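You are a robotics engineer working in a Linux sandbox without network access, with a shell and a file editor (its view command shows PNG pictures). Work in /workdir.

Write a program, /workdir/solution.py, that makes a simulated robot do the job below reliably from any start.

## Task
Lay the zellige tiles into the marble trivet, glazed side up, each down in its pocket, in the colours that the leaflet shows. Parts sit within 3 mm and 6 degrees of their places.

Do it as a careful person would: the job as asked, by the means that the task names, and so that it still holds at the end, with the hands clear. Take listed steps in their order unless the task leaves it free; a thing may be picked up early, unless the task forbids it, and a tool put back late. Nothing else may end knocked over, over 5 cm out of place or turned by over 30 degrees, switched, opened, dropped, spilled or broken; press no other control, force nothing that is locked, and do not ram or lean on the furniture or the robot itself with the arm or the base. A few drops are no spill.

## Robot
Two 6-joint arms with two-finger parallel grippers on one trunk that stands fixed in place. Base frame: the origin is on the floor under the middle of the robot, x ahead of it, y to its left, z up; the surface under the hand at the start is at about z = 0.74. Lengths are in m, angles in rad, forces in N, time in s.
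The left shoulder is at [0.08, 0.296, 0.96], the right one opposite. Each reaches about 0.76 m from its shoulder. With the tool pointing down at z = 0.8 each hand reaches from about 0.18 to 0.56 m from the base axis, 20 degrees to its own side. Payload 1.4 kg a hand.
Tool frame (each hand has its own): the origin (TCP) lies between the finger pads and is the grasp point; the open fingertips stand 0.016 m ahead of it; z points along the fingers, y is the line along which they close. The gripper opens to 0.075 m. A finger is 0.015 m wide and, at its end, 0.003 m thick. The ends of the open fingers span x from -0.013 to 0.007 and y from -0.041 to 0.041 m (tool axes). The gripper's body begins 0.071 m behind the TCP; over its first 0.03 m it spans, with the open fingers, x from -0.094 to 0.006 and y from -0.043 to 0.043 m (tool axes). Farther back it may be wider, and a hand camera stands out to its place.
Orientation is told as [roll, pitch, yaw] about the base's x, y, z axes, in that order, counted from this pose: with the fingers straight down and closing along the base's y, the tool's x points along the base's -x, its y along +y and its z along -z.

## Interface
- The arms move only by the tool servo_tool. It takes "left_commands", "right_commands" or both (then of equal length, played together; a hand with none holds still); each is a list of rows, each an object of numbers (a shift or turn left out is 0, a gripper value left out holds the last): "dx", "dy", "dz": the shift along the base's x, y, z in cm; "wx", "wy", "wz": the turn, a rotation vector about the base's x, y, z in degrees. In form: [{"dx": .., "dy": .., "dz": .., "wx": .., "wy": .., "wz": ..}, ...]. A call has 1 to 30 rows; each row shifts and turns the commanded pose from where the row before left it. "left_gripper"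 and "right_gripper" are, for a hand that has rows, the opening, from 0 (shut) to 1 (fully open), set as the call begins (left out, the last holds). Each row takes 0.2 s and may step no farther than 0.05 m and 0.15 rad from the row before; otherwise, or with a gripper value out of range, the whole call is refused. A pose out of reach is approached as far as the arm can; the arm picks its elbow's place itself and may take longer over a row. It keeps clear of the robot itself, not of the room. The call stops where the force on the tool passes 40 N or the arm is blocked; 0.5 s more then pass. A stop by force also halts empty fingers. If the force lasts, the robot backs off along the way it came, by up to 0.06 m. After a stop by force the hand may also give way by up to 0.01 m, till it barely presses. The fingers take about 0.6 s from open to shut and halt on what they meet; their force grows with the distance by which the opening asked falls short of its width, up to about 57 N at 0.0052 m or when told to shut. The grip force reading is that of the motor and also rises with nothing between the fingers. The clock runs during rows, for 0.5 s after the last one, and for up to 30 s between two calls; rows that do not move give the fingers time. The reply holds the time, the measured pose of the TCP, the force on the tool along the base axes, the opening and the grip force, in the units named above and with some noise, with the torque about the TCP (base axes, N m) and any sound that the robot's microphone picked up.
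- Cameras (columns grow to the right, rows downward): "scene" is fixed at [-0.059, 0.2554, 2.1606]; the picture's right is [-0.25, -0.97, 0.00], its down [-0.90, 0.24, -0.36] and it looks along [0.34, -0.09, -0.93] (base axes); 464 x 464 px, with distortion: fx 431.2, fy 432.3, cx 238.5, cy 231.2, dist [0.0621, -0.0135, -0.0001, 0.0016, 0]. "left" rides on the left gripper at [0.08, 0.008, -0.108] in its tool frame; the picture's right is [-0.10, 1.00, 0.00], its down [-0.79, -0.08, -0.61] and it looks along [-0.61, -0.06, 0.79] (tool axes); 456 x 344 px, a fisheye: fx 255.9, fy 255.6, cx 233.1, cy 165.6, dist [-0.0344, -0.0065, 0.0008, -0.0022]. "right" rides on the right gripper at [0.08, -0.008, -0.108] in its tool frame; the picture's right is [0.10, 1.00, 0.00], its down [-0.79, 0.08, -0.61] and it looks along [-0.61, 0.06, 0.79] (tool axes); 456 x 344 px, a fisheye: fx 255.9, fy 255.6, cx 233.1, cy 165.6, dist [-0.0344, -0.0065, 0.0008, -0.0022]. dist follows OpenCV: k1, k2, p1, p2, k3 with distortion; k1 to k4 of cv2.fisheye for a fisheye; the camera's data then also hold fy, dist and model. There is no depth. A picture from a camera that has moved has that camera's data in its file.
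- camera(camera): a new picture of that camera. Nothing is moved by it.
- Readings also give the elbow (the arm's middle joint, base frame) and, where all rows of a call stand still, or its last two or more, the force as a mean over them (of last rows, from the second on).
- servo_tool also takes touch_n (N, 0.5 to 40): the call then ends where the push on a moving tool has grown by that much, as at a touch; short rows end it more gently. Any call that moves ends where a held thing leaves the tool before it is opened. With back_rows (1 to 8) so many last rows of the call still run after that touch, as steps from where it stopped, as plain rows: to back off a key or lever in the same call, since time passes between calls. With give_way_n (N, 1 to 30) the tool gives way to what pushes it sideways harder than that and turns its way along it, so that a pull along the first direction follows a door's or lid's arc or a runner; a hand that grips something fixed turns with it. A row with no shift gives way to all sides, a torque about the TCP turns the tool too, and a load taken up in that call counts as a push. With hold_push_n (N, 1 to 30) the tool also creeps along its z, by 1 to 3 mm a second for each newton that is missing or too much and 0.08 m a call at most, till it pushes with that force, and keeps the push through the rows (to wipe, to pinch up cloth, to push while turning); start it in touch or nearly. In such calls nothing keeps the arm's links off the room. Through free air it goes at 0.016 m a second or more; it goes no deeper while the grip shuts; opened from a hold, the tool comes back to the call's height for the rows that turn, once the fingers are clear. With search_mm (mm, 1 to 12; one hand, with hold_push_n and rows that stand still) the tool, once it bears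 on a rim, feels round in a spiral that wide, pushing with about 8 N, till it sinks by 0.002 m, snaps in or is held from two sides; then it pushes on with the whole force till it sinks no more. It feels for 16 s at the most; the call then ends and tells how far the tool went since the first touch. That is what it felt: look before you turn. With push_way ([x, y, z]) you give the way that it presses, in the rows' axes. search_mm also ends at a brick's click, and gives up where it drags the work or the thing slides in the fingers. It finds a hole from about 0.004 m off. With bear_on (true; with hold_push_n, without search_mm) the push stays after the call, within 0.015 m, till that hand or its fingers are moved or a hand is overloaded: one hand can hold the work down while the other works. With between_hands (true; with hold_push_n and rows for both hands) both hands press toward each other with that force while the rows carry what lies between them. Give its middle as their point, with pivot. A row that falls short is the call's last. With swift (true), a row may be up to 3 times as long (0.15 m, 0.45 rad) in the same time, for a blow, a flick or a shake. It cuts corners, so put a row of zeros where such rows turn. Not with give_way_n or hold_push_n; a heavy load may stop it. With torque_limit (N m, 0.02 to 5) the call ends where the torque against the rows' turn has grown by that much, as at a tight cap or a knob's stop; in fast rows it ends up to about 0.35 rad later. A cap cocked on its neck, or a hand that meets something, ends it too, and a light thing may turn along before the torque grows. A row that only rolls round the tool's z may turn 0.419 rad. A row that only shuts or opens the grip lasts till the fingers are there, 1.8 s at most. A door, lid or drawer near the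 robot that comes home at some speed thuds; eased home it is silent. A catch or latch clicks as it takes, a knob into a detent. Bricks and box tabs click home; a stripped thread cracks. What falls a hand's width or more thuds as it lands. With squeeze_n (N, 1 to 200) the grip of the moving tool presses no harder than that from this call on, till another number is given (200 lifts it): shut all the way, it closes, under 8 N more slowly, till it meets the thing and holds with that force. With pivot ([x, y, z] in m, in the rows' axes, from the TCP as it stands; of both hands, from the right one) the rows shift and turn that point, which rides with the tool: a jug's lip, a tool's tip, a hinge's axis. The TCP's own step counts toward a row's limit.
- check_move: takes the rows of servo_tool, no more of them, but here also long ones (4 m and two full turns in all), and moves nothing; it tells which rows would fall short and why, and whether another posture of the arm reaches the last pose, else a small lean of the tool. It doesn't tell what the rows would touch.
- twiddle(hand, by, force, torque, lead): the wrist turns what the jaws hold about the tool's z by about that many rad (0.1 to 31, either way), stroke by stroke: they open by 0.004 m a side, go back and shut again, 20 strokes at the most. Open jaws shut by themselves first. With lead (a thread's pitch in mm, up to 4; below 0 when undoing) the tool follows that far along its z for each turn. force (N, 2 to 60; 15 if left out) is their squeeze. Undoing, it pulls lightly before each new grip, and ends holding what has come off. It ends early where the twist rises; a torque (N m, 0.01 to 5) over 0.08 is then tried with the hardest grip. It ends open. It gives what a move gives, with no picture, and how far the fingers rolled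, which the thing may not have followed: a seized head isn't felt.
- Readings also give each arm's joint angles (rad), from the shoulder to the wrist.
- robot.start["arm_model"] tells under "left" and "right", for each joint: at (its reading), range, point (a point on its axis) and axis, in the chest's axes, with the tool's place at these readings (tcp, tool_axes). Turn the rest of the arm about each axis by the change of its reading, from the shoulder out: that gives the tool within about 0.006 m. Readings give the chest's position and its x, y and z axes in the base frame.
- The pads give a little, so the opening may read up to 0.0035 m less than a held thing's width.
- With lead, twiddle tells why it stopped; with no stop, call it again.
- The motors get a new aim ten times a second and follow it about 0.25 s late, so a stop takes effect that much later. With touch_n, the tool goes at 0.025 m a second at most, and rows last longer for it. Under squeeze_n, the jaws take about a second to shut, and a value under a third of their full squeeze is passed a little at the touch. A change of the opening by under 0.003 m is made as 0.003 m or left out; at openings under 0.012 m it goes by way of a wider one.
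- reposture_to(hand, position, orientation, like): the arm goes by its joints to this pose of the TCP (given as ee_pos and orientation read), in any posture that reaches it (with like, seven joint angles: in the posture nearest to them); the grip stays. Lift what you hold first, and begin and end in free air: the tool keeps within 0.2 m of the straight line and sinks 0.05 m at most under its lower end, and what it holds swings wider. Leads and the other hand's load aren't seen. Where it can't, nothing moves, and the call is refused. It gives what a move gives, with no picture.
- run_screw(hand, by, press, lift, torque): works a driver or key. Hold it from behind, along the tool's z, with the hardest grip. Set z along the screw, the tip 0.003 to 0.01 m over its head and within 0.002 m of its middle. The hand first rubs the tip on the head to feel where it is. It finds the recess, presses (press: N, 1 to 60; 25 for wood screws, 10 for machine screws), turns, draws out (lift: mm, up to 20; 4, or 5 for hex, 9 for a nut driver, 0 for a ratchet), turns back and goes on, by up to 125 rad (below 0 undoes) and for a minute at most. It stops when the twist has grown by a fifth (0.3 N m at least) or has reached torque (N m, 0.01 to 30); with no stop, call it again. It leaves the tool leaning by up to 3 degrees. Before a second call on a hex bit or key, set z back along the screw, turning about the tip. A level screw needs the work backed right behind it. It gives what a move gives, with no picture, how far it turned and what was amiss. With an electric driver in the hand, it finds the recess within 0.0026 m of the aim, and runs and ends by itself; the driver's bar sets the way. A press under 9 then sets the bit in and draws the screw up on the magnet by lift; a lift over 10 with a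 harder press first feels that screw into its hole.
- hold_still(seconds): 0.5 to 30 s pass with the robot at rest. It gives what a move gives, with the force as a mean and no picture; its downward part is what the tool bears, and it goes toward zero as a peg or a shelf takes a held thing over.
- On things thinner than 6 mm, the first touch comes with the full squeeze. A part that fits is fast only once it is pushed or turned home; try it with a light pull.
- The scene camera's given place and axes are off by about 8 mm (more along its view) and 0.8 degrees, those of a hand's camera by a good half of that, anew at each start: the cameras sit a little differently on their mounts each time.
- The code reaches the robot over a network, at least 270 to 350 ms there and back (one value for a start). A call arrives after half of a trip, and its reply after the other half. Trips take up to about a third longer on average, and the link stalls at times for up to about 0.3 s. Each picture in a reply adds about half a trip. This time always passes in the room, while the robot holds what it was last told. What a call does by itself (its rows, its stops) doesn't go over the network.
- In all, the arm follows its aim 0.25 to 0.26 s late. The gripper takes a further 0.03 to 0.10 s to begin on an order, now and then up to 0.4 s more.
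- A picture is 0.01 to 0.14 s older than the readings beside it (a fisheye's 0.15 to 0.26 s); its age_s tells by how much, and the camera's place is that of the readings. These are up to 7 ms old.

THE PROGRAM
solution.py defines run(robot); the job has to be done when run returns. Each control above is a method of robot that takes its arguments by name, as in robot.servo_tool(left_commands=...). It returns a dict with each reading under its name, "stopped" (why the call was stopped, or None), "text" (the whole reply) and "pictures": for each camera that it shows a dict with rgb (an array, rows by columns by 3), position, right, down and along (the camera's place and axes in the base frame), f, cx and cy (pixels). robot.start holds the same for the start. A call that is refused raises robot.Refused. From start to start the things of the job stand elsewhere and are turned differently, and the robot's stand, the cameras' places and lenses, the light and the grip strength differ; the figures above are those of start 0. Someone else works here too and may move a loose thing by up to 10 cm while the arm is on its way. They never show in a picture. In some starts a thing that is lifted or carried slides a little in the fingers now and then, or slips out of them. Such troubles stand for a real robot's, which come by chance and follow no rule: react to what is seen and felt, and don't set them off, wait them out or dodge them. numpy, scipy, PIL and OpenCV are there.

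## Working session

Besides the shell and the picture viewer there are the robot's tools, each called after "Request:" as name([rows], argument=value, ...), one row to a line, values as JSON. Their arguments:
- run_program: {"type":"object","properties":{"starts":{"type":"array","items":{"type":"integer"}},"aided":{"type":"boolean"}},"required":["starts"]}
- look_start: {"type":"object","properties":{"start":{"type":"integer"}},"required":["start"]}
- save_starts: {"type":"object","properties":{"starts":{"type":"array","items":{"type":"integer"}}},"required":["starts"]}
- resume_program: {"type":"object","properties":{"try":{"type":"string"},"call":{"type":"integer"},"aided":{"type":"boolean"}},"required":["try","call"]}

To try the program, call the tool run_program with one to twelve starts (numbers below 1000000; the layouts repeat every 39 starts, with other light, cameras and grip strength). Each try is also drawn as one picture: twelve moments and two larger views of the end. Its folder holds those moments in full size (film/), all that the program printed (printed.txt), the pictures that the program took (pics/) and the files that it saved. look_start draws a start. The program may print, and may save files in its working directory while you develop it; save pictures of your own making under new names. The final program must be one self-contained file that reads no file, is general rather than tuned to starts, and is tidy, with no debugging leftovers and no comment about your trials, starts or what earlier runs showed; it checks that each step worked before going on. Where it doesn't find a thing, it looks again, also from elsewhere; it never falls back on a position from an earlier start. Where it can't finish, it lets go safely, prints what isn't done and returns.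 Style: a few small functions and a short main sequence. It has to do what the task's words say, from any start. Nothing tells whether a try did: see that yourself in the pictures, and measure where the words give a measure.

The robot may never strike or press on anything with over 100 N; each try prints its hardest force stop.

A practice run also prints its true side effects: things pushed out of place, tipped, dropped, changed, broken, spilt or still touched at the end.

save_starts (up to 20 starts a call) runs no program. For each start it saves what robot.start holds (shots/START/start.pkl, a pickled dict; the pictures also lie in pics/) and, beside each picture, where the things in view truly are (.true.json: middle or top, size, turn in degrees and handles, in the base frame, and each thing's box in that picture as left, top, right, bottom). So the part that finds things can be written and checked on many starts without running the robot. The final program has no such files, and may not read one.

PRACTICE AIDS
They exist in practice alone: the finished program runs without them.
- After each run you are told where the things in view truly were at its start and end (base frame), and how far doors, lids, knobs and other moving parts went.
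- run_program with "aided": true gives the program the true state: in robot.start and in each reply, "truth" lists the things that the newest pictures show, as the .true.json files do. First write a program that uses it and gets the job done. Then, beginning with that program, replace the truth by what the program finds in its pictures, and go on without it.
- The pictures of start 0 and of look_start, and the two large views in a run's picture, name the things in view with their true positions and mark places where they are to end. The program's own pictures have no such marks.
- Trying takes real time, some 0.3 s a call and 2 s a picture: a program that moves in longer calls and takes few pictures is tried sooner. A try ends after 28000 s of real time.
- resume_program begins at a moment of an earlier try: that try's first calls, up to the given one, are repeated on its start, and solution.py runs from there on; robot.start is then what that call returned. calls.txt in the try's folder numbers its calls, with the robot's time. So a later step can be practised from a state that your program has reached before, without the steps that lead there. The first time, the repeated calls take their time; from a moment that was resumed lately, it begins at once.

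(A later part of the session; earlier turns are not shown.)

```bash
cd /workdir && ls && wc -l src/*.py dev.py && cat mk.sh && cat src/a_geometry.py src/b_vision.py
```

```text
base.py
cal.pkl
cal.py
cal2.py
cal3.py
cal4.py
cal5.pkl
cal5.py
cal6.py
cal7.py
cal8.pkl
cal8.py
cal9.py
cam.py
cem.py
cl1.py
cl2.py
cl3.py
cl4.py
cl5.py
cl6.py
close.pkl
collect.py
collect2.py
dev.py
e.py
exp1.py
fitfing.py
fitgeo.py
kin.py
lens.py
lib.py
mk.sh
mos.py
mv1.py
mv2.py
off.py
old
pics
plan1.py
reach2.py
runs
shots
solution.py
src
st0.py
st1.py
st2.py
st3.py
st4.py
st5.py
st6.py
stF.pkl
start0
study.pkl
surv.pkl
sv1.py
sv2.py
sv3.py
sv4.py
t1.py
tt.py
v
  167 src/a_geometry.py
  174 src/b_vision.py
  197 src/c_find.py
  222 src/d_arm.py
   81 src/e_plan.py
  364 src/f_job.py
   89 dev.py
 1294 total
cd /workdir; cat src/*.py dev.py > solution.py; python3 -c "import ast;ast.parse(open('solution.py').read())"; python3 -m pyflakes solution.py 2>/dev/null; true
"""Lays the zellige tiles into the marble trivet, step by step as the leaflet shows."""
import itertools

import cv2
import numpy as np
from scipy.optimize import least_squares, linear_sum_assignment
from scipy.spatial.transform import Rotation

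MM = 1e-3
DEG = np.pi / 180


# ---------------------------------------------------------------- poses (4 x 4 matrices)

def pose(position=(0, 0, 0), turn=(0, 0, 0)):
    """A pose from a position and a rotation vector or matrix."""
    T = np.eye(4)
    T[:3, :3] = turn if np.shape(turn) == (3, 3) else cv2.Rodrigues(np.array(turn, float))[0]
    T[:3, 3] = position
    return T


def level(position, yaw):
    return pose(position, (0, 0, yaw))


def inv(T):
    return pose(-T[:3, :3].T @ T[:3, 3], T[:3, :3].T)


def apply(T, points):
    return np.asarray(points) @ T[:3, :3].T + T[:3, 3]


def shifted(T, x=0.0, y=0.0, z=0.0):
    return pose((x, y, z)) @ T


def stepped(T, step):
    """T shifted by step[:3] and turned about its origin by step[3:], both in the outer axes."""
    return pose(T[:3, 3] + step[:3], pose(turn=step[3:])[:3, :3] @ T[:3, :3])


def step_to(A, B):
    return np.r_[B[:3, 3] - A[:3, 3], Rotation.from_matrix(B[:3, :3] @ A[:3, :3].T).as_rotvec()]


def yaw_of(T):
    return np.arctan2(T[1, 0], T[0, 0])


def tilt_of(T):
    return np.arccos(np.clip(T[2, 2], -1, 1))


def apart(A, B):
    return np.hypot(*(A[:2, 3] - B[:2, 3]))


def wrap(angle, period=2 * np.pi):
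    return (angle + period / 2) % period - period / 2


DOWN = pose(turn=np.diag([-1.0, 1.0, -1.0]))


def tool_pose(position, yaw=0.0, lean=0.0, side=0.0):
    """Fingers down; they lean forward about the closing line and sideways across it."""
    return level(position, yaw) @ pose(turn=(0, -lean, 0)) @ pose(turn=(side, 0, 0)) @ DOWN


# ---------------------------------------------------------------- the arm's links

UPPER_ARM, FOREARM, FOREARM_BEND = 0.264, np.hypot(0.245, 0.06), np.arctan2(0.06, 0.245)
WRIST, TCP_AHEAD, TCP_ASIDE = 0.074, 0.1663, 0.044


def joints_for(side, T):
    """Joint angles (in one sense for both arms) for a tool pose, and the reach left over in m."""
    centre = T[:3, 3] - TCP_AHEAD * T[:3, 2] - TCP_ASIDE * T[:3, 0] - (0.06, 0.3 * side, 0.96)
    swing = np.arctan2(centre[1], centre[0])
    c, s = np.cos(swing), np.sin(swing)
    x, _, z = (np.array([[c, s, 0], [-s, c, 0], [0, 0, 1]]) @ T[:3, :3]).T
    pitch = np.arctan2(z[0], z[2]) % (2 * np.pi)
    out = np.hypot(centre[0], centre[1]) - 0.02 - WRIST * np.sin(pitch)
    up = centre[2] - WRIST * np.cos(pitch)
    span = np.hypot(out, up)
    elbow = np.arccos(np.clip((span**2 - UPPER_ARM**2 - FOREARM**2) / (2 * UPPER_ARM * FOREARM), -1, 1))
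    shoulder = np.arctan2(out, up) - np.arctan2(FOREARM * np.sin(elbow), UPPER_ARM + FOREARM * np.cos(elbow))
    elbow += FOREARM_BEND
    c, s = np.cos(pitch), np.sin(pitch)
    roll = np.arctan2(x[1] * (s * z[0] + c * z[2]) - z[1] * (s * x[0] + c * x[2]), c * x[0] - s * x[2])
    angles = np.array([swing, shoulder, elbow, pitch - shoulder - elbow, np.arcsin(np.clip(z[1], -1, 1)), roll])
    return angles, UPPER_ARM + FOREARM - span


def tool_for(side, q):
    T = level((0.06, 0.3 * side, 0.96), q[0]) @ pose((0.02, 0, 0), (0, q[1], 0))
    T = T @ pose((0, 0, UPPER_ARM), (0, q[2], 0)) @ pose((-0.06, 0, 0.245), (0, q[3], 0))
    return T @ pose((0, 0, WRIST), (-q[4], 0, 0)) @ pose(turn=(0, 0, q[5])) @ pose((TCP_ASIDE, 0, TCP_AHEAD))


# ---------------------------------------------------------------- the trivet and its tiles

TABLE_Z, TRIVET_Z = 0.74, 0.76
THICK, PROUD = 17 * MM, 9.5 * MM  # a tile's height, and how far it stands out when it is laid
# The lines round a tile, as inset and depth: its top, the end of the glaze, where the foot draws in, its bottom.
PROFILE = np.array([(0.45, 0), (0, 9.4), (0, 12.5), (3.1, 17)]) * MM


def star(tip):
    angles = np.arange(16) * np.pi / 8
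    return np.c_[np.cos(angles), np.sin(angles)] * np.tile([tip, 0.7654 * tip], 8)[:, None]


def grown(polygon, by):
    """An anticlockwise polygon with each side moved outward."""
    along = np.roll(polygon, -1, 0) - polygon
    out = along[:, ::-1] * (1, -1) / np.linalg.norm(along, axis=1)[:, None]
    before = np.roll(out, 1, 0)
    return polygon + by * (out + before) / (1 + (out * before).sum(1))[:, None]


def lifted(polygon, z=0.0):
    return np.c_[polygon, np.full(len(polygon), z)]


OUTLINE = {"large star": star(27 * MM), "small star": star(20 * MM),
           "petal": np.array([(34, 0), (16, 15), (-16, 15), (-34, 0), (-16, -15), (16, -15)]) * MM,
           "diamond": np.array([(27, 0), (0, 17), (-27, 0), (0, -17)]) * MM}
SYMMETRY = {"large star": np.pi / 4, "small star": np.pi / 4, "petal": np.pi, "diamond": np.pi}
RIM = np.array([(185, 50), (97, 138), (-97, 138), (-185, 50), (-185, -50), (-97, -138), (97, -138), (185, -50)]) * MM

# The leaflet's steps: shape, colour, and the pockets' distance from the middle and angles from the long axis.
LEAFLET = [("large star", "red", 0.0, [0]),
           ("petal", "blue", 64 * MM, [22.5, 112.5, 202.5, 292.5]),
           ("petal", "green", 64 * MM, [67.5, 157.5, 247.5, 337.5]),
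           ("diamond", "yellow", 99 * MM, [0, 90, 180, 270]),
           ("diamond", "black", 99 * MM, [45, 135, 225, 315]),
           ("small star", "red", 154 * MM, [0, 180])]


class Tile:
    """Its pose is that of the middle of its glazed face, with x along its length."""

    def __init__(self, shape, colour, T):
        self.shape, self.colour, self.pose = shape, colour, T
        self.kind, self.studied = (shape, colour), False


class Pocket:
    """Its seat is the pose of its tile in the frame of the trivet's top."""

    def __init__(self, shape, colour, radius, angle):
        self.shape, self.colour, self.kind, self.filled = shape, colour, (shape, colour), False
        self.name = f"{colour} {shape} at {angle} degrees"
        self.seat = level((0, 0, PROUD), angle * DEG) @ pose((radius, 0, 0))
        self.outline = apply(self.seat, lifted(grown(OUTLINE[shape], 0.42 * MM), -PROUD))


def alike(shape, T):
    """All poses in which a tile looks as it does at T."""
    return [T @ level((0, 0, 0), yaw) for yaw in np.arange(0, 6.2, SYMMETRY[shape])]


def all_pockets():
    return [Pocket(shape, colour, radius, a) for shape, colour, radius, angles in LEAFLET for a in angles]


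# ---------------------------------------------------------------- pictures and edge fitting

class View:
    """One picture, with the pose of its camera."""

    def __init__(self, picture, white=(255, 255, 255)):
        self.lens = picture
        rgb = cv2.GaussianBlur(np.asarray(picture["rgb"], np.float32), (0, 0), 0.6)
        self.rgb, self.grey = rgb / np.float32(white), rgb.mean(2)
        u, _, v = np.linalg.svd(np.array([picture["right"], picture["down"], picture["along"]], float).T)
        self.camera = pose(picture["position"], u @ v)
        self.free = np.zeros(self.grey.shape, np.uint8)
        self.free[2:-2, 2:-2] = 1
        slopes = cv2.Scharr(logs_of(self.rgb), -1, 1, 0) / 32 + 1j * cv2.Scharr(logs_of(self.rgb), -1, 0, 1) / 32
        grain = -(slopes**2).sum(2) / ((abs(slopes) ** 2).sum(2) + 0.035**2)
        self.grain = np.float32(np.dstack([grain.real, grain.imag]))  # edges as doubled angles; strong ones of length 1

    def pixels(self, points):
        x, y, z = np.moveaxis((points - self.camera[:3, 3]) @ self.camera[:3, :3], -1, 0)
        k, r = self.lens["dist"], np.hypot(x, y) + 1e-12
        a = np.minimum(np.arctan2(r, z), 1.3)
        scale = a * (1 + a**2 * (k[0] + a**2 * (k[1] + a**2 * (k[2] + a**2 * k[3])))) / r
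        return np.stack([self.lens["f"] * x * scale + self.lens["cx"], self.lens["fy"] * y * scale + self.lens["cy"]], -1)

    def shows(self, uv):
        return sample(self.free, uv, cv2.INTER_NEAREST) > 0

    def hide(self, corners):
        """Marks the pixels that a convex body covers."""
        cv2.fillConvexPoly(self.free, cv2.convexHull(np.round(16 * self.pixels(corners)).astype(np.int32)), 0, shift=4)

    def from_above(self, image, points):
        """The image laid out on a grid of points, and which of them it shows."""
        uv = self.pixels(points)
        return sample(image, uv), self.shows(uv)


def sample(image, uv, how=cv2.INTER_LINEAR):
    values = cv2.remap(image, np.float32(uv).reshape(-1, uv.shape[-2], 2), None, how)
    return values.reshape(uv.shape[:-1] + image.shape[2:])


def logs_of(rgb):
    return np.log(rgb + 0.07)


def edge_points(start, end, outward, spacing):
    """Rows of point, direction and outward direction along a straight edge."""
    start, end = np.asarray(start, float), np.asarray(end, float)
    length = np.linalg.norm(end - start)
    return [(p, (end - start) / length, outward) for p in np.linspace(start, end, max(3, int(length / spacing) + 2))[1:-1]]


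def polygon_edges(polygon, spacing):
    return np.array([row for a, b in zip(polygon, np.roll(polygon, -1, 0))
                     for row in edge_points(a, b, np.cross(b - a, (0, 0, 1)) / np.linalg.norm(b - a), spacing)])


def edges_in_picture(view, edges, T):
    """Pixels and outward normals of the edges of a thing at pose T."""
    uv, ahead, outside = (view.pixels(apply(T, edges[:, 0] + 1e-4 * d)) for d in (0, edges[:, 1], edges[:, 2]))
    normal = (ahead - uv)[:, ::-1] * (1, -1)
    normal *= (np.sign((normal * (outside - uv)).sum(1)) / np.linalg.norm(normal, axis=1))[:, None]
    return uv, normal


def across(uv, normal, reach):
    """Pixels in half steps along each normal, a little beyond reach to either side."""
    return uv[..., None, :] + normal[:, None] * np.arange(-reach - 1, reach + 1.01, 0.5)[:, None]


def peak(rise, reach):
    """Where each row of rises, taken across an edge, has its peak; and how high that is."""
    best = rise[:, 1:-1].argmax(1) + 1
    a, b, c = (rise[np.arange(len(rise)), best + k] for k in (-1, 0, 1))
    offset = (best - 1) / 2 - reach + 0.25 * (a - c) / np.minimum(a - 2 * b + c, -1e-6)
    return offset.clip(-reach - 1, reach + 1), np.where((b >= a) & (b >= c), b, 0)


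def match_edges(view, edges, T, reach):
    """Points at which the picture brightens outward within reach, with pixels and normals; and how many are in view."""
    uv, normal = edges_in_picture(view, edges, T)
    visible = view.shows(uv + 2 * normal) & view.shows(uv - 2 * normal)
    grey = sample(view.grey, across(uv, normal, reach))
    offset, rise = peak(grey[:, 2:] - grey[:, :-2], reach)
    found = visible & (rise > 3)
    return view, edges[found, 0], (uv + normal * offset[:, None])[found], normal[found], visible.sum()


def fit_edges(match, T, reaches, prior=lambda T: []):
    """Refines a pose on the edges that match(T, reach) finds; prior(T) gives further residuals.

    Returns the pose and the share of the edges in view that fit."""
    for reach in reaches:
        matches = match(T, reach)
        count = sum(len(points) for _, points, *_ in matches)
        if count < 10:
            return T, 0.0

        def misses(T):
            return np.concatenate([((view.pixels(apply(T, points)) - goal) * normal).sum(1)
                                   for view, points, goal, normal, _ in matches] + [prior(T)])

        miss = misses(T)
        slopes = np.array([misses(stepped(T, d)) - miss for d in 1e-5 * np.eye(6)]).T / 1e-5
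        step = np.zeros(6)
        for _ in range(4):
            weight = 1 / (1 + ((miss + slopes @ step) / (0.25 * reach)) ** 2)
            weight[count:] = 1
            step = -np.linalg.solve(slopes.T * weight @ slopes + np.eye(6), slopes.T * weight @ miss)
        T = stepped(T, step)
    return T, np.sum(1 / (1 + (misses(T)[:count] / (0.55 * reach)) ** 4)) / sum(shown for *_, shown in matches)


def near_to(T, shift, turn):
    """A prior that keeps a pose near T: so much shift or turn (base axes) counts as one pixel."""
    scale = np.r_[np.broadcast_to(shift, 3), np.broadcast_to(turn, 3)]
    return lambda P: step_to(T, P) / scale


def upright(T, height):
    """A prior that keeps the tilt of T, and its height more or less."""
    return near_to(T, (5 * MM, 5 * MM, height), (0.05 * DEG, 0.05 * DEG, 10 * DEG))


# ---------------------------------------------------------------- the hand in its own camera

def nominal_mount(side):
    along = np.array([-0.6096, -0.0592 * side, 0.7905])
    right = np.cross(along, (0, 0, 1))
    right /= np.linalg.norm(right)
    return pose((0.08, 0.008 * side, -0.108), np.array([right, np.cross(along, right), along]).T)


FINGER_BACK = np.array([(7.35, 2.6, 11.7), (8.2, 6.55, -14.2), (8.7, 18.5, -44.3)]) * MM
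FINGER_PAD = np.array([(-21.2, 0.26, -4.3), (-52.0, 2.2, -39.3)]) * MM
FINGER_END = np.array([(6.7, 0.2, 14.7), (6.7, 2.2, 14.7)]) * MM


def finger_edges(opening):
    rows = (edge_points(*FINGER_BACK[:2], (0, 1, 0), 3 * MM) + edge_points(*FINGER_BACK[1:], (0, 1, 0), 2 * MM)
            + edge_points(*FINGER_PAD, (0, -1, 0), 2.5 * MM) + edge_points(*FINGER_END, (0, 0, 1), 0.5 * MM))
    edges = np.array(rows)
    edges[:, 0, 1] += opening / 2
    return np.r_[edges, edges * (1, -1, 1)]


def find_mount(view, side, opening):
    """The camera's true pose on the hand, from the outline of the fingers; and how well that fits."""
    edges, tool = finger_edges(opening), view.camera @ inv(nominal_mount(side))
    _, normal = edges_in_picture(view, edges, tool)
    steps = np.arange(-14, 14.1) * MM
    shifts = np.array(list(itertools.product(steps[2:-2], steps[2:-2], steps[::2]))) @ view.camera[:3, :3].T
    uv = view.pixels(apply(tool, edges[:, 0]) + shifts[:, None])
    contrast = np.log((sample(view.grey, uv + 2 * normal) + 10) / (sample(view.grey, uv - 2 * normal) + 10))
    guess = shifted(tool, *shifts[contrast.clip(-0.5, 0.7).mean(1).argmax()])
    tool, share = fit_edges(lambda T, reach: [match_edges(view, edges, T, reach)], guess, (3, 2, 1.5, 1.5),
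                            near_to(tool, 1, DEG))
    return inv(tool) @ view.camera, share


def hide_hand(view, tool, opening):
    finger = np.array([(8, -0.7, 16), (8, 3.4, 16), (-7, -0.7, 16), (-7, 3.4, 16), (8.5, 7.3, -14), (-30, 0, -14)]) * MM
    root = np.array([(8.5, 7.3, -14), (-30, 0, -14), (8.5, 0, -14), (9, 22, -44), (-58, 1.5, -44), (9, 1, -44)]) * MM
    base = np.array([(9, 22, -44), (-58, 1.5, -44), (9, 1, -44), (9, 30, -62), (9, 0, -62), (-80, 2, -62)]) * MM
    parts = [(part + (0, opening / 2, 0)) * (1, s, 1) for part in (finger, root, base) for s in (1, -1)]
    parts.append(np.array([(x, y, z) for x in (9, -90) for y in np.linspace(-48, 48, 7) for z in (-62, -90)]) * MM)
    parts.append(np.array([(x, y, z) for x in (9, -5) for y in np.linspace(-55, 55, 7) for z in (-55, -62)]) * MM)
    for part in parts:
        view.hide(apply(tool, part))
    rows, columns = np.indices(view.free.shape)
    view.free[(np.hypot(columns - view.lens["cx"], rows - view.lens["cy"]) > 0.97 * view.lens["f"]) | (rows > 290)] = 0
```

```bash
cd /workdir && cat src/c_find.py
```

```text
# ---------------------------------------------------------------- finding tiles

WORKTOP = (0.16, 0.78, -0.74, 0.76)
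# For each glaze, the mix of log red, green and blue that is lower on it than around it.
CONTRAST = {"red": (-1, 1, 0), "blue": (1, 0, -1), "green": (1, -1, 0), "yellow": (0, -1, 1), "black": (1, 0, 0)}
TILE_LINES = {shape: [polygon_edges(lifted(grown(outline, -inset), -depth), 3 * MM) for inset, depth in PROFILE]
              for shape, outline in OUTLINE.items()}
TILTS = [tilt * DEG * np.array([0, 0, 0, np.cos(way), np.sin(way), 0]) for tilt, count in ((11, 6), (22, 12), (33, 16))
         for way in np.arange(count) * 2 * np.pi / count]


def lines_in_sight(view, shape, T, foot=True):
    """Those of a tile's edges that the camera sees."""
    top, glaze, waist, bottom = TILE_LINES[shape]

    def facing(edges, slope=0.0):
        rays = apply(inv(T), view.camera[:3, 3]) - edges[:, 0]
        share = (rays * (edges[:, 2] - (0, 0, slope))).sum(1) / np.linalg.norm(rays, axis=1)
        if "star" not in shape:
            return share
        x, y, _ = (edges[:, 0] - 0.6 * rays * edges[:, 0, 2:] / rays[:, 2:]).T
        behind = np.hypot(x, y) * np.cos(abs(wrap(np.arctan2(y, x), np.pi / 4)) - np.pi / 4) < 0.73 * OUTLINE[shape][0, 0]
        return np.where(behind, 0, share)

    return np.concatenate([top, glaze[facing(glaze) > 0.12], waist[foot & (facing(waist) > 0.4) & (facing(waist, 0.7) < 0)],
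                           bottom[foot & (facing(bottom, 0.7) > 0)]])


def line_match(view, shape, T, foot=True, grain=None, shifts=np.zeros((1, 2))):
    """The length of a tile's edges in the picture, and how much of it the picture bears out at each of some shifts."""
    edges = lines_in_sight(view, shape, T, foot)
    uv, ahead = view.pixels(apply(T, np.array([edges[:, 0], edges[:, 0] + 3 * MM * edges[:, 1]])))
    way = (ahead - uv) @ (1, 1j) * view.shows(uv) + 1e-9
    seen, wanted = sample(view.grain if grain is None else grain, uv + shifts[:, None]), way**2 / abs(way)
    return abs(way).sum(), seen[..., 0] @ wanted.real + seen[..., 1] @ wanted.imag


def match_tile(view, shape, T, reach, foot=True):
    """As match_edges, for changes of colour of any kind."""
    edges = lines_in_sight(view, shape, T, foot)
    uv, normal = edges_in_picture(view, edges, T)
    along = 1.5 * normal[:, None, ::-1] * (1, -1)
    logs = logs_of(sum(sample(view.rgb, across(uv, normal, reach) + k * along) for k in (-1, 0, 1)) / 3)
    offset, change = peak(np.linalg.norm(logs[:, 2:] - logs[:, :-2], axis=2), reach)
    visible = view.shows(uv + 2 * normal) & view.shows(uv - 2 * normal)
    found = visible & (change > 0.03)
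    return view, edges[found, 0], (uv + normal * offset[:, None])[found], normal[found], visible.sum()


def search_tile(view, shape, guesses, reach, prior, foot=True, tries=3):
    """Shifts each guess by up to reach pixels to where it fits best, and refines the best ones, held by prior(guess).

    Returns the best pose, how much speaks for it, and how clearly its edges show (0 to 1)."""
    shifts, grain = np.mgrid[-reach:reach + 1:2, -reach:reach + 1:2].reshape(2, -1).T, cv2.GaussianBlur(view.grain, (0, 0), 1.2)
    starts, fits = [], []
    for T in guesses:
        length, shown = line_match(view, shape, T, foot, grain, shifts)
        uv = view.pixels(T[:3, 3] + [(0, 0, 0), (MM, 0, 0), (0, MM, 0)])
        starts.append((shown.max() - 0.3 * length, shifted(T, *MM * np.linalg.solve((uv[1:] - uv[0]).T, shifts[shown.argmax()]))))
    for _, T in sorted(starts, key=first, reverse=True)[:tries]:
        T, _ = fit_edges(lambda T, reach: [match_tile(view, shape, T, reach, foot)], T, (4, 3, 2, 1.5), prior(T))
        length, (shown,) = line_match(view, shape, T, foot)
        fits.append((T, shown - 0.3 * length, shown / length))
    return best_fit(fits)


def best_fit(fits):
    return max(fits, key=lambda fit: fit[1])


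def first(row):
    return row[0]


def tilted_fit(view, tile):
    """The pose of a tile, which may lean on something, from one slanting view; and how clearly it shows."""
    guesses = [level(tile.pose[:3, 3], yaw_of(tile.pose) + turn * DEG) for turn in (-10, 0, 10)]
    flat = search_tile(view, tile.shape, guesses, 26, lambda T: upright(T, 4 * MM))
    ray = (view.camera - tile.pose)[:3, 3]
    guesses = [stepped(T, tilt) for T in guesses for tilt in TILTS]
    tilted = search_tile(view, tile.shape, [T for T in guesses if T[:3, 2] @ ray > 0.25 * np.linalg.norm(ray)], 26,
                         lambda T: near_to(T, 4 * MM, 10 * DEG), tries=5)
    return (tilted if tilted[1] > 1.04 * flat[1] and 6.5 * DEG < tilt_of(tilted[0]) < 45 * DEG else flat)[::2]


def quality(view, points):
    """How much a view tells about level things at these points: most when they are near and right below."""
    rays = view.camera[:3, 3] - points
    length = np.linalg.norm(rays, axis=-1)
    return np.maximum(rays[..., 2] / length - 0.5, 0) / length**2


def best_views(views, point, count=3):
    ring = point + lifted(OUTLINE["large star"])
    worth = [quality(view, point) * view.shows(view.pixels(ring)).mean() ** 3 for view in views]
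    return [views[k] for k in np.argsort(worth)[::-1][:count] if worth[k] >= 0.1 * max(worth)]


def worktop_grid(cell):
    x, y = np.meshgrid(np.arange(*WORKTOP[:2], cell), np.arange(*WORKTOP[2:], cell), indexing="ij")
    return np.stack([x, y, np.full_like(x, TRIVET_Z)], -1)


def glaze_spots(views, cell=2 * MM):
    """For each colour, the places that look like that glaze, the likeliest first."""
    grid, total, maps = worktop_grid(cell), 1e-3, dict.fromkeys(CONTRAST, 0)
    for view in views:
        logs, shown = view.from_above(logs_of(view.rgb), grid)
        r, g, b = np.moveaxis(logs, -1, 0)
        around = cv2.morphologyEx(np.where(shown, r, -3), cv2.MORPH_CLOSE, np.ones((25, 25)))
        margins = {"red": np.minimum(r - g - 0.5, b - g + 0.45), "blue": np.minimum(b - r - 0.25, b - g),
                   "green": np.minimum(g - r - 0.22, g - b), "yellow": np.minimum(g - b - 0.55, g - r + 0.5),
                   "black": np.minimum(around - r - 0.55, 0.3 - np.ptp(logs, axis=2))}
        weight = shown * quality(view, grid)
        total = total + weight
        for colour, margin in margins.items():
            maps[colour] = maps[colour] + weight * np.clip(0.5 + margin / 0.2, 0, 1)
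    spots = {}
    for colour, summed in maps.items():
        seen = cv2.GaussianBlur(summed / total, (0, 0), 8 * MM / cell)
        peaks = (seen > 0.2) & (seen == cv2.dilate(seen, np.ones((17, 17))))
        spots[colour] = grid[peaks][np.argsort(-seen[peaks])]
    return spots


def stands_out(view, tile):
    """How much more the tile's place looks like its glaze than a ring around it does."""
    points, _, outward = np.moveaxis(TILE_LINES[tile.shape][0], 1, 0)
    inside, ring = (view.pixels(apply(tile.pose, p)) for p in (np.r_[0.8 * points, 0.45 * points], points + 10 * MM * outward))
    if view.shows(inside).mean() < 0.7 or view.shows(ring).mean() < 0.5:
        return 0
    inside, ring = (logs_of(sample(view.rgb, uv))[view.shows(uv)] @ CONTRAST[tile.colour] for uv in (inside, ring))
    return np.median(ring) - np.percentile(inside, 75)


def identify(views, colour, spot):
    """The tile of that colour that fits best at a spot if it lies level, and how sure that is."""
    finds = [(None, 0)]
    for view in views:
        fits = [(shape, *search_tile(view, shape, [level(spot, yaw) for yaw in np.arange(0, SYMMETRY[shape], 15 * DEG)], 10,
                                     lambda T: upright(T, MM), tries=2)) for shape, glaze, _, _ in LEAFLET if glaze == colour]
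        shape, T, _, clear = max(fits, key=lambda fit: fit[2])
        tile = Tile(shape, colour, T)
        finds.append((tile, max(clear, 0) * stands_out(view, tile)))
    return best_fit(finds)


# ---------------------------------------------------------------- finding the trivet

POCKET_EDGES = [polygon_edges(pocket.outline, 4 * MM) for pocket in all_pockets()]
RIM_EDGES = polygon_edges(lifted(RIM), 8 * MM) * np.array([1, 1, -1])[:, None]


def fit_trivet(views, T, pockets, reaches, prior=lambda T: []):
    """The trivet's pose from its rim, its empty pockets and the tiles that lie in it."""
    rims = np.concatenate([RIM_EDGES] + [edges for edges, pocket in zip(POCKET_EDGES, pockets) if not pocket.filled])

    def laid(view, pocket, T, reach):
        _, points, goal, normal, shown = match_tile(view, pocket.shape, T @ pocket.seat, reach, foot=False)
        return view, apply(pocket.seat, points[::2]), goal[::2], normal[::2], shown / 2

    def match(T, reach):
        return [match_edges(view, rims, T, reach) for view in views] + [
            laid(view, pocket, T, reach) for view in views for pocket in pockets if pocket.filled]

    return fit_edges(match, T, reaches, prior)


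def trivet_guesses(view, cell=2.5 * MM):
    """Poses at which the pattern of pockets, darker than the marble, matches the picture best."""
    grid = worktop_grid(cell)
    grey, shown = view.from_above(np.log(view.grey + 10), grid)
    shown = shown.astype(np.float32)
    mean = cv2.GaussianBlur(grey * shown, (0, 0), 6) / (cv2.GaussianBlur(shown, (0, 0), 6) + 1e-6)
    dark, half, found = np.clip(mean - grey, -0.2, 0.2) * shown, 72, []
    for yaw in np.arange(0, 45, 3) * DEG:
        pattern = np.zeros((2 * half + 1, 2 * half + 1), np.float32)
        for pocket in all_pockets()[:17]:
            corners = apply(level((0, 0, 0), yaw), pocket.outline)[:, 1::-1] / cell + half
            cv2.fillPoly(pattern, [np.round(16 * corners).astype(np.int32)], 1, shift=4)
        score = cv2.filter2D(dark, -1, pattern - cv2.GaussianBlur(pattern, (0, 0), 6), borderType=cv2.BORDER_CONSTANT)
        found.append((level(grid.reshape(-1, 3)[score.argmax()], yaw), score.max()))
    return [best_fit(found)[0] @ level((0, 0, 0), k * np.pi / 4) for k in range(4)]


def find_trivet(view, pockets):
    """The trivet's pose and how well it fits, with no guess given."""
    return best_fit(fit_trivet([view], guess, pockets, (7, 5, 4, 3, 2, 1.5)) for guess in trivet_guesses(view))


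def offset_in(view, pocket, trivet):
    """How far from its seat a pocket's tile shows in a view (of no matter how far away); infinite if it does not."""
    seat = trivet @ pocket.seat
    T, _, clear = search_tile(view, pocket.shape, [seat], 8, lambda T: upright(T, 0.05 * MM), foot=False)
    return apart(T, seat) + 0.02 * abs(wrap(yaw_of(T) - yaw_of(seat))) if clear > 0.35 else np.inf
```

```bash
cd /workdir && cat src/d_arm.py src/e_plan.py
```

```text
# ---------------------------------------------------------------- moving the arms

FULL_OPENING = 75 * MM
LOWEST = np.array([-2.0, -1.5, 0.55, -1.47, -1.47, -1.98])
HIGHEST = np.array([2.0, 2.0, 2.95, 1.47, 1.47, 1.98])
TIP = np.array([0, 0, 16 * MM])
TRAVEL_Z = 0.805  # of the fingertips
CAMERA_BOX = np.array(list(itertools.product((0.06, 0.1), (-0.03, 0.03), (-0.125, -0.1))))
BODY_BOX = np.array(list(itertools.product((-0.094, 0.006), (-0.055, 0.055), (-0.15, -0.071))))


class Trouble(Exception):
    """A step did not go as it should."""


def as_row(step):
    return dict(zip(("dx", "dy", "dz", "wx", "wy", "wz"), np.r_[step[:3] * 100, step[3:] / DEG].tolist()))


def lowest(tool):
    """The height of the lowest point of the hand, or of a tile in it."""
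    return apply(tool, np.r_[CAMERA_BOX, TIP + lifted(OUTLINE["petal"], 8 * MM)])[:, 2].min()


def footing(side, errors):
    """The shift and tilt of an arm's foot."""
    foot = np.array([0.06, 0.3 * side, 0.96])
    return pose(foot + errors[6:9], (*errors[9:11], 0)) @ pose(-foot)


def true_tool(side, reading, errors):
    """The tool's true pose, given the offsets of the six joints and of the arm's foot."""
    return footing(side, errors) @ tool_for(side, joints_for(side, reading)[0] + errors[:6])


class Arm:
    """One arm. Its poses are true ones; only what is read from and told to the robot is in the motors' terms."""

    def __init__(self, robot, name):
        self.robot, self.name, self.side = robot, name, 1 if name == "left" else -1
        self.errors = np.r_[np.zeros(9), 0.2 * DEG * self.side, -0.85 * DEG]
        self.mount, self.white = nominal_mount(self.side), np.full(3, 255.0)
        self.parked = tool_pose((0.28, 0.38 * self.side, 0.94))
        self.read(robot.start)
        self.told = self.reading

    def call(self, control, **arguments):
        try:
            return getattr(self.robot, control)(**arguments)
        except self.robot.Refused as refusal:
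            raise Trouble(f"{control} was refused: {refusal}") from refusal

    def read(self, reply):
        turn = Rotation.from_euler("xyz", reply[self.name + "_orientation"]).as_matrix()
        self.reading = pose(reply[self.name + "_ee_pos"], turn) @ DOWN
        self.opening = reply[self.name + "_width"]
        self.reply = reply

    @property
    def tool(self):
        return true_tool(self.side, self.reading, self.errors)

    @property
    def aim(self):
        return true_tool(self.side, self.told, self.errors)

    def joints(self, T):
        angles, spare = joints_for(self.side, inv(footing(self.side, self.errors)) @ T)
        return angles - self.errors[:6], spare

    def reaches(self, T):
        angles, spare = self.joints(T)
        return spare > 0 and (angles > LOWEST).all() and (angles < HIGHEST).all()

    def in_motor_terms(self, T):
        return tool_for(self.side, np.clip(self.joints(T)[0], LOWEST - (0, 0, 0.15, 0.04, 0.04, 0.05), HIGHEST + 0.04))

    def reset(self, T):
        """Goes to a pose whatever the arm was told before."""
        self.told = self.in_motor_terms(T)
        angles = Rotation.from_matrix((self.told @ DOWN)[:3, :3]).as_euler("xyz")
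        self.read(self.call("reposture_to", hand=self.name, position=self.told[:3, 3].tolist(), orientation=angles.tolist()))

    def line(self, T, pace=30 * MM):
        aim = self.aim
        step = step_to(aim, T)
        count = int(max(np.linalg.norm(step[:3]) / pace, np.linalg.norm(step[3:]) / 0.12)) + 1
        return [stepped(aim, step * (k + 1) / count) for k in range(count)]

    def arc(self, T):
        """A way on which the joints turn evenly, but which neither sags nor swings out to the back."""
        aim = self.aim
        start, end = joints_for(self.side, aim)[0], joints_for(self.side, T)[0]
        count = int(max(abs(end - start).sum() / 0.13, 1.3 * len(self.line(T))))
        path = []
        for s in np.arange(1, count + 1) / count:
            P = tool_for(self.side, (1 - s) * start + s * end)
            back = (1 - s) * aim[0, 3] + s * T[0, 3] - min(0.05, apart(aim, T) / 4) * np.sin(np.pi * s)
            low = (1 - s) * lowest(aim) + s * lowest(T)
            path.append(shifted(P, x=min(0, max(back, 0.42) - P[0, 3]), z=max(0, low - lowest(P))))
        return path

    def follow(self, path, rest=0, **options):
        for k in range(0, max(len(path), 1), 24):
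            play({self: path[k:k + 24]}, rest * (k + 24 >= len(path)), **options)

    def steer(self, T, rest=1, **options):
        """A short move that makes up for how far the tool stands off its aim."""
        self.follow(self.line(stepped(self.aim, step_to(self.tool, T)), 8 * MM), rest, **options)

    def home_in(self, T, tolerance):
        """Steers the tool to a pose in free air."""
        for attempt in range(5):
            self.steer(T)
            miss = np.linalg.norm(step_to(self.tool, T)[:3])
            if miss < tolerance:
                break
            if attempt and miss > 6 * MM:
                raise Trouble(f"something is in the way of the {self.name} hand")

    def rise(self, height=TRAVEL_Z, **options):
        """Goes straight up till the fingertips are at that height."""
        tool = self.tool
        self.follow(self.line(shifted(tool, z=max(0, height - apply(tool, TIP)[2])), 15 * MM), **options)

    def travel(self, T, rest=4, **options):
        """Goes to a pose over the top of whatever lies on the table."""
        if apply(self.tool, TIP)[2] < TRAVEL_Z - 8 * MM:
            self.rise()
        above = shifted(T, z=max(0, TRAVEL_Z - apply(T, TIP)[2]))
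        self.follow(self.arc(above) + [shifted(T, z=(above - T)[2, 3] * s) for s in (0.5, 0)], rest, **options)
        if np.linalg.norm(step_to(self.tool, T)[:3]) > 20 * MM:
            raise Trouble(f"the {self.name} hand did not get where it was sent")

    def park(self):
        if apart(self.aim, self.parked) > 0.02:
            self.travel(self.parked, rest=0)

    def look(self):
        view = View(self.call("camera", camera=self.name)["pictures"][self.name], self.white)
        view.camera, view.reading, view.opening = self.tool @ self.mount, self.reading, self.opening
        hide_hand(view, self.tool, self.opening)
        return view


def play(paths, rest=0, opening=None, **options):
    """Runs paths of equal length, one for each arm, and lets the arms settle for some rows."""
    ways = {arm: [arm.told] + [arm.in_motor_terms(T) for T in path] for arm, path in paths.items()}
    for arm, way in ways.items():
        options[arm.name + "_commands"] = [as_row(step_to(a, b)) for a, b in zip(way, way[1:])] + [{"dx": 0.0}] * rest
        if opening is not None:
            options[arm.name + "_gripper"] = float(np.clip(opening / FULL_OPENING, 0, 1))
    reply = arm.call("servo_tool", **options)
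    for arm, way in ways.items():
        arm.read(reply)
        arm.told = arm.reading if reply["stopped"] else way[-1]
    if reply["stopped"]:
        raise Trouble(reply["stopped"])


# ---------------------------------------------------------------- calibrating on the trivet

def viewpoints(arm, spot, count):
    """Reachable poses, as unlike each other as can be, from which the camera sees a spot."""
    ahead = np.arctan2(spot[1] - 0.3 * arm.side, spot[0] - 0.06)
    poses = [level((*spot[:2], z), ahead + turn * DEG) @ pose((-back, 0, 0)) @ tool_pose((0, 0, 0), aside * DEG, lean * DEG)
             for z in (0.85, 0.9) for back in (0.03, 0.08, 0.14, 0.2) for turn in (0, -35, 35, -70, 70)
             for aside in (0, -25, 25) for lean in (0, 15, 30)]
    seen = [apply(inv(T @ arm.mount), spot) for T in poses]
    poses = [T for T, (x, y, z) in zip(poses, seen) if -0.5 < y / z < 0 and abs(x / z) < 0.45 and arm.reaches(T)]
    angles = np.array([arm.joints(T)[0] for T in poses])
    chosen = [0] * bool(poses)
    while 0 < len(chosen) < min(count, len(poses)):
        chosen.append(np.linalg.norm(angles[:, None] - angles[chosen], axis=2).min(1).argmax())
    return [poses[k] for k in sorted(chosen, key=lambda k: angles[k, 5])]


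def calibrate(sightings, trivet):
    """Sets the arms' errors so that all sightings (reading, trivet's pose from the tool) agree; returns its pose."""
    usual = np.array([np.r_[arm.errors, 0, 0] for arm in sightings])
    spread = np.array([2 * DEG] * 6 + [6 * MM, 6 * MM, 3 * MM] + [0.3 * DEG] * 2 + [0.4 * DEG] * 2)

    def unpack(p):
        return level((*p[:2], TRIVET_Z), p[2]), zip(sightings, usual + p[3:].reshape(usual.shape) * spread)

    def misses(p):
        T, arms = unpack(p)
        found = [step_to(T, true_tool(arm.side, reading, e) @ pose(turn=(*e[11:], 0)) @ seen)
                 for arm, e in arms for reading, seen in sightings[arm]]
        return np.r_[np.ravel(np.divide(found, [MM] * 3 + [0.15 * DEG] * 3)), p[3:]]

    fit = least_squares(misses, np.r_[trivet[:2, 3], yaw_of(trivet), np.zeros(usual.size)], loss="soft_l1", f_scale=2)
    if np.percentile(abs(fit.fun), 95) > 4:
        raise Trouble("the views of the trivet do not agree")
    trivet, arms = unpack(fit.x)
    for arm, e in arms:
        arm.errors, arm.mount = e[:11], pose(turn=(*e[11:], 0)) @ arm.mount
    return trivet


def study_trivet(arm, trivet):
    """Looks at the trivet from several sides: finds the camera's mount and white, and returns the sightings."""
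    views = []
    for T in viewpoints(arm, trivet[:3, 3], 6):
        arm.travel(T, rest=5, opening=45 * MM)
        views.append(arm.look())
    mounts = sorted((find_mount(view, arm.side, view.opening) for view in views), key=lambda fit: -fit[1])[:3]
    arm.mount = stepped(arm.mount, np.median([step_to(arm.mount, mount) for mount, _ in mounts], 0))
    sightings, whites = [], []
    for view in views:
        T, share = find_trivet(view, all_pockets())
        T = T @ level((0, 0, 0), np.pi * round((yaw_of(trivet) - yaw_of(T)) / np.pi))
        if share > 0.65 and abs(wrap(yaw_of(trivet) - yaw_of(T))) < 15 * DEG:
            sightings.append((view.reading, arm.mount @ inv(view.camera) @ T))
            uv = view.pixels(apply(T, RIM_EDGES[:, 0] * 0.93))
            whites += list(sample(view.rgb, uv)[view.shows(uv)])
    if len(sightings) < 3:
        raise Trouble(f"the {arm.name} hand does not see the trivet well")
    arm.white = arm.white * np.median(whites, 0)
    return sightings


# ---------------------------------------------------------------- choosing grips

# The ways to hold each shape: the hand's heading on the tile, the width between the fingers, and whether that is firm.
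HOLDS = {"petal": [(0, 30 * MM, True), (50.2 * DEG, 43.5 * MM, False), (-50.2 * DEG, 43.5 * MM, False)],
         "diamond": [(32.2 * DEG, 28.8 * MM, True), (-32.2 * DEG, 28.8 * MM, True)],
         "large star": [(22.5 * DEG, 49.5 * MM, True)], "small star": [(22.5 * DEG, 37 * MM, True)]}
LEANS = np.array([0, 10, 20, 27, 34, 40, 45]) * DEG
BITE = 8 * MM  # how far the fingers reach down a tile's sides


def tips_at(position, yaw, lean):
    """The tool pose that brings the lowest corners of the fingers down to a point."""
    return level(position, yaw) @ tool_pose(np.array([7, 0, 7]) * MM * np.sin(lean), 0, lean) @ pose(-TIP)


def can_work(arm, tool):
    """Whether the arm reaches a pose and the space above it, with its hand clear of the table and the robot."""
    hand = apply(tool, np.r_[CAMERA_BOX, BODY_BOX])
    return (tool[1, 3] * arm.side > -0.16 and hand[:, 0].min() > 0.14 and hand[:, 2].min() > 0.774
            and arm.reaches(tool) and arm.reaches(shifted(tool, z=0.05)))


def clears_leaflet(tool):
    """The leaflet stands right behind the rearmost tiles and leans back."""
    x, _, z = apply(tool, BODY_BOX).T
    return tool[0, 3] < 0.46 or (x - tool[0, 3] < 0.75 * (z - TABLE_Z) + 10 * MM).all()


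def top_points(shape, T):
    rim = TILE_LINES[shape][0][:, 0]
    return apply(T, np.r_[rim, 0.6 * rim[::2]])


class Grip:
    """One way for one arm to hold a tile."""

    def __init__(self, arm, heading, width, firm, lean):
        self.arm, self.width, self.firm, self.lean = arm, width, firm, lean
        self.hold = tips_at((0, 0, -BITE), heading, lean)  # the tool in the tile's frame
        self.cost = 8 * (not firm) + (abs(lean - 8 * DEG) / (20 * DEG)) ** 3

    def room(self, T, obstacles):
        """The least gap between any of these points and the backs of the fingers, shut on a tile at T."""
        x, y, z = apply(inv(T @ self.hold), obstacles).T
        up = TIP[2] - z
        beside = (up > -2 * MM) & (x < 10 * MM) & (x > -9 * MM - 0.8 * up)
        return np.min(abs(y[beside]) - self.width / 2 - 2.6 * MM - 0.14 * up[beside], initial=1)

    def works(self, T, obstacles):
        return can_work(self.arm, T @ self.hold) and clears_leaflet(T @ self.hold) and self.room(T, obstacles) > 3 * MM

    def strain(self, T):
        """How near the arm comes to the ends of its reach and of its wrist's turns."""
        angles = self.arm.joints(T @ self.hold)[0]
        return 2 * max(0, 0.8 - angles[2]) + 0.1 * angles[5] ** 2 + 0.3 * angles[4] ** 2


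def options(grips, shape, T, obstacles):
    """For each grip that works on a tile at T: its strain there, and the tile's pose that goes with it."""
    found = {grip: [(grip.strain(P), P) for P in alike(shape, T) if grip.works(P, obstacles)] for grip in grips}
    return {grip: min(rows, key=first) for grip, rows in found.items() if rows}


def cheapest(takes, puts):
    """Of the grips that work at both ends of a move, the best: cost, grip, and the tile's poses before and after."""
    moves = [(grip.cost + takes[grip][0] + puts[grip][0], grip, takes[grip][1], puts[grip][1]) for grip in takes if grip in puts]
    return min(moves, key=first, default=(99, None, None, None))


def slanting_view(arms, point):
    """An arm, and a pose from which its camera sees a point from close by at a slant."""
    for turn, lean, arm in itertools.product((0, 30, -30, 60, -60, 90, -90), (38, 25), sorted(arms, key=lambda a: -a.side * point[1])):
        tool = tips_at((0, 0, TRAVEL_Z), 0, lean * DEG)
        x, _, z = (tool @ arm.mount)[:3, 3]
        heading = np.arctan2(point[1] - 0.3 * arm.side, point[0] - 0.06) + turn * DEG
        tool = level((*point[:2], 0), heading) @ shifted(tool, x=-x - (z - point[2]) * np.tan(55 * DEG))
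        if can_work(arm, tool):
            return arm, tool
    raise Trouble("a tile lies out of reach")
```

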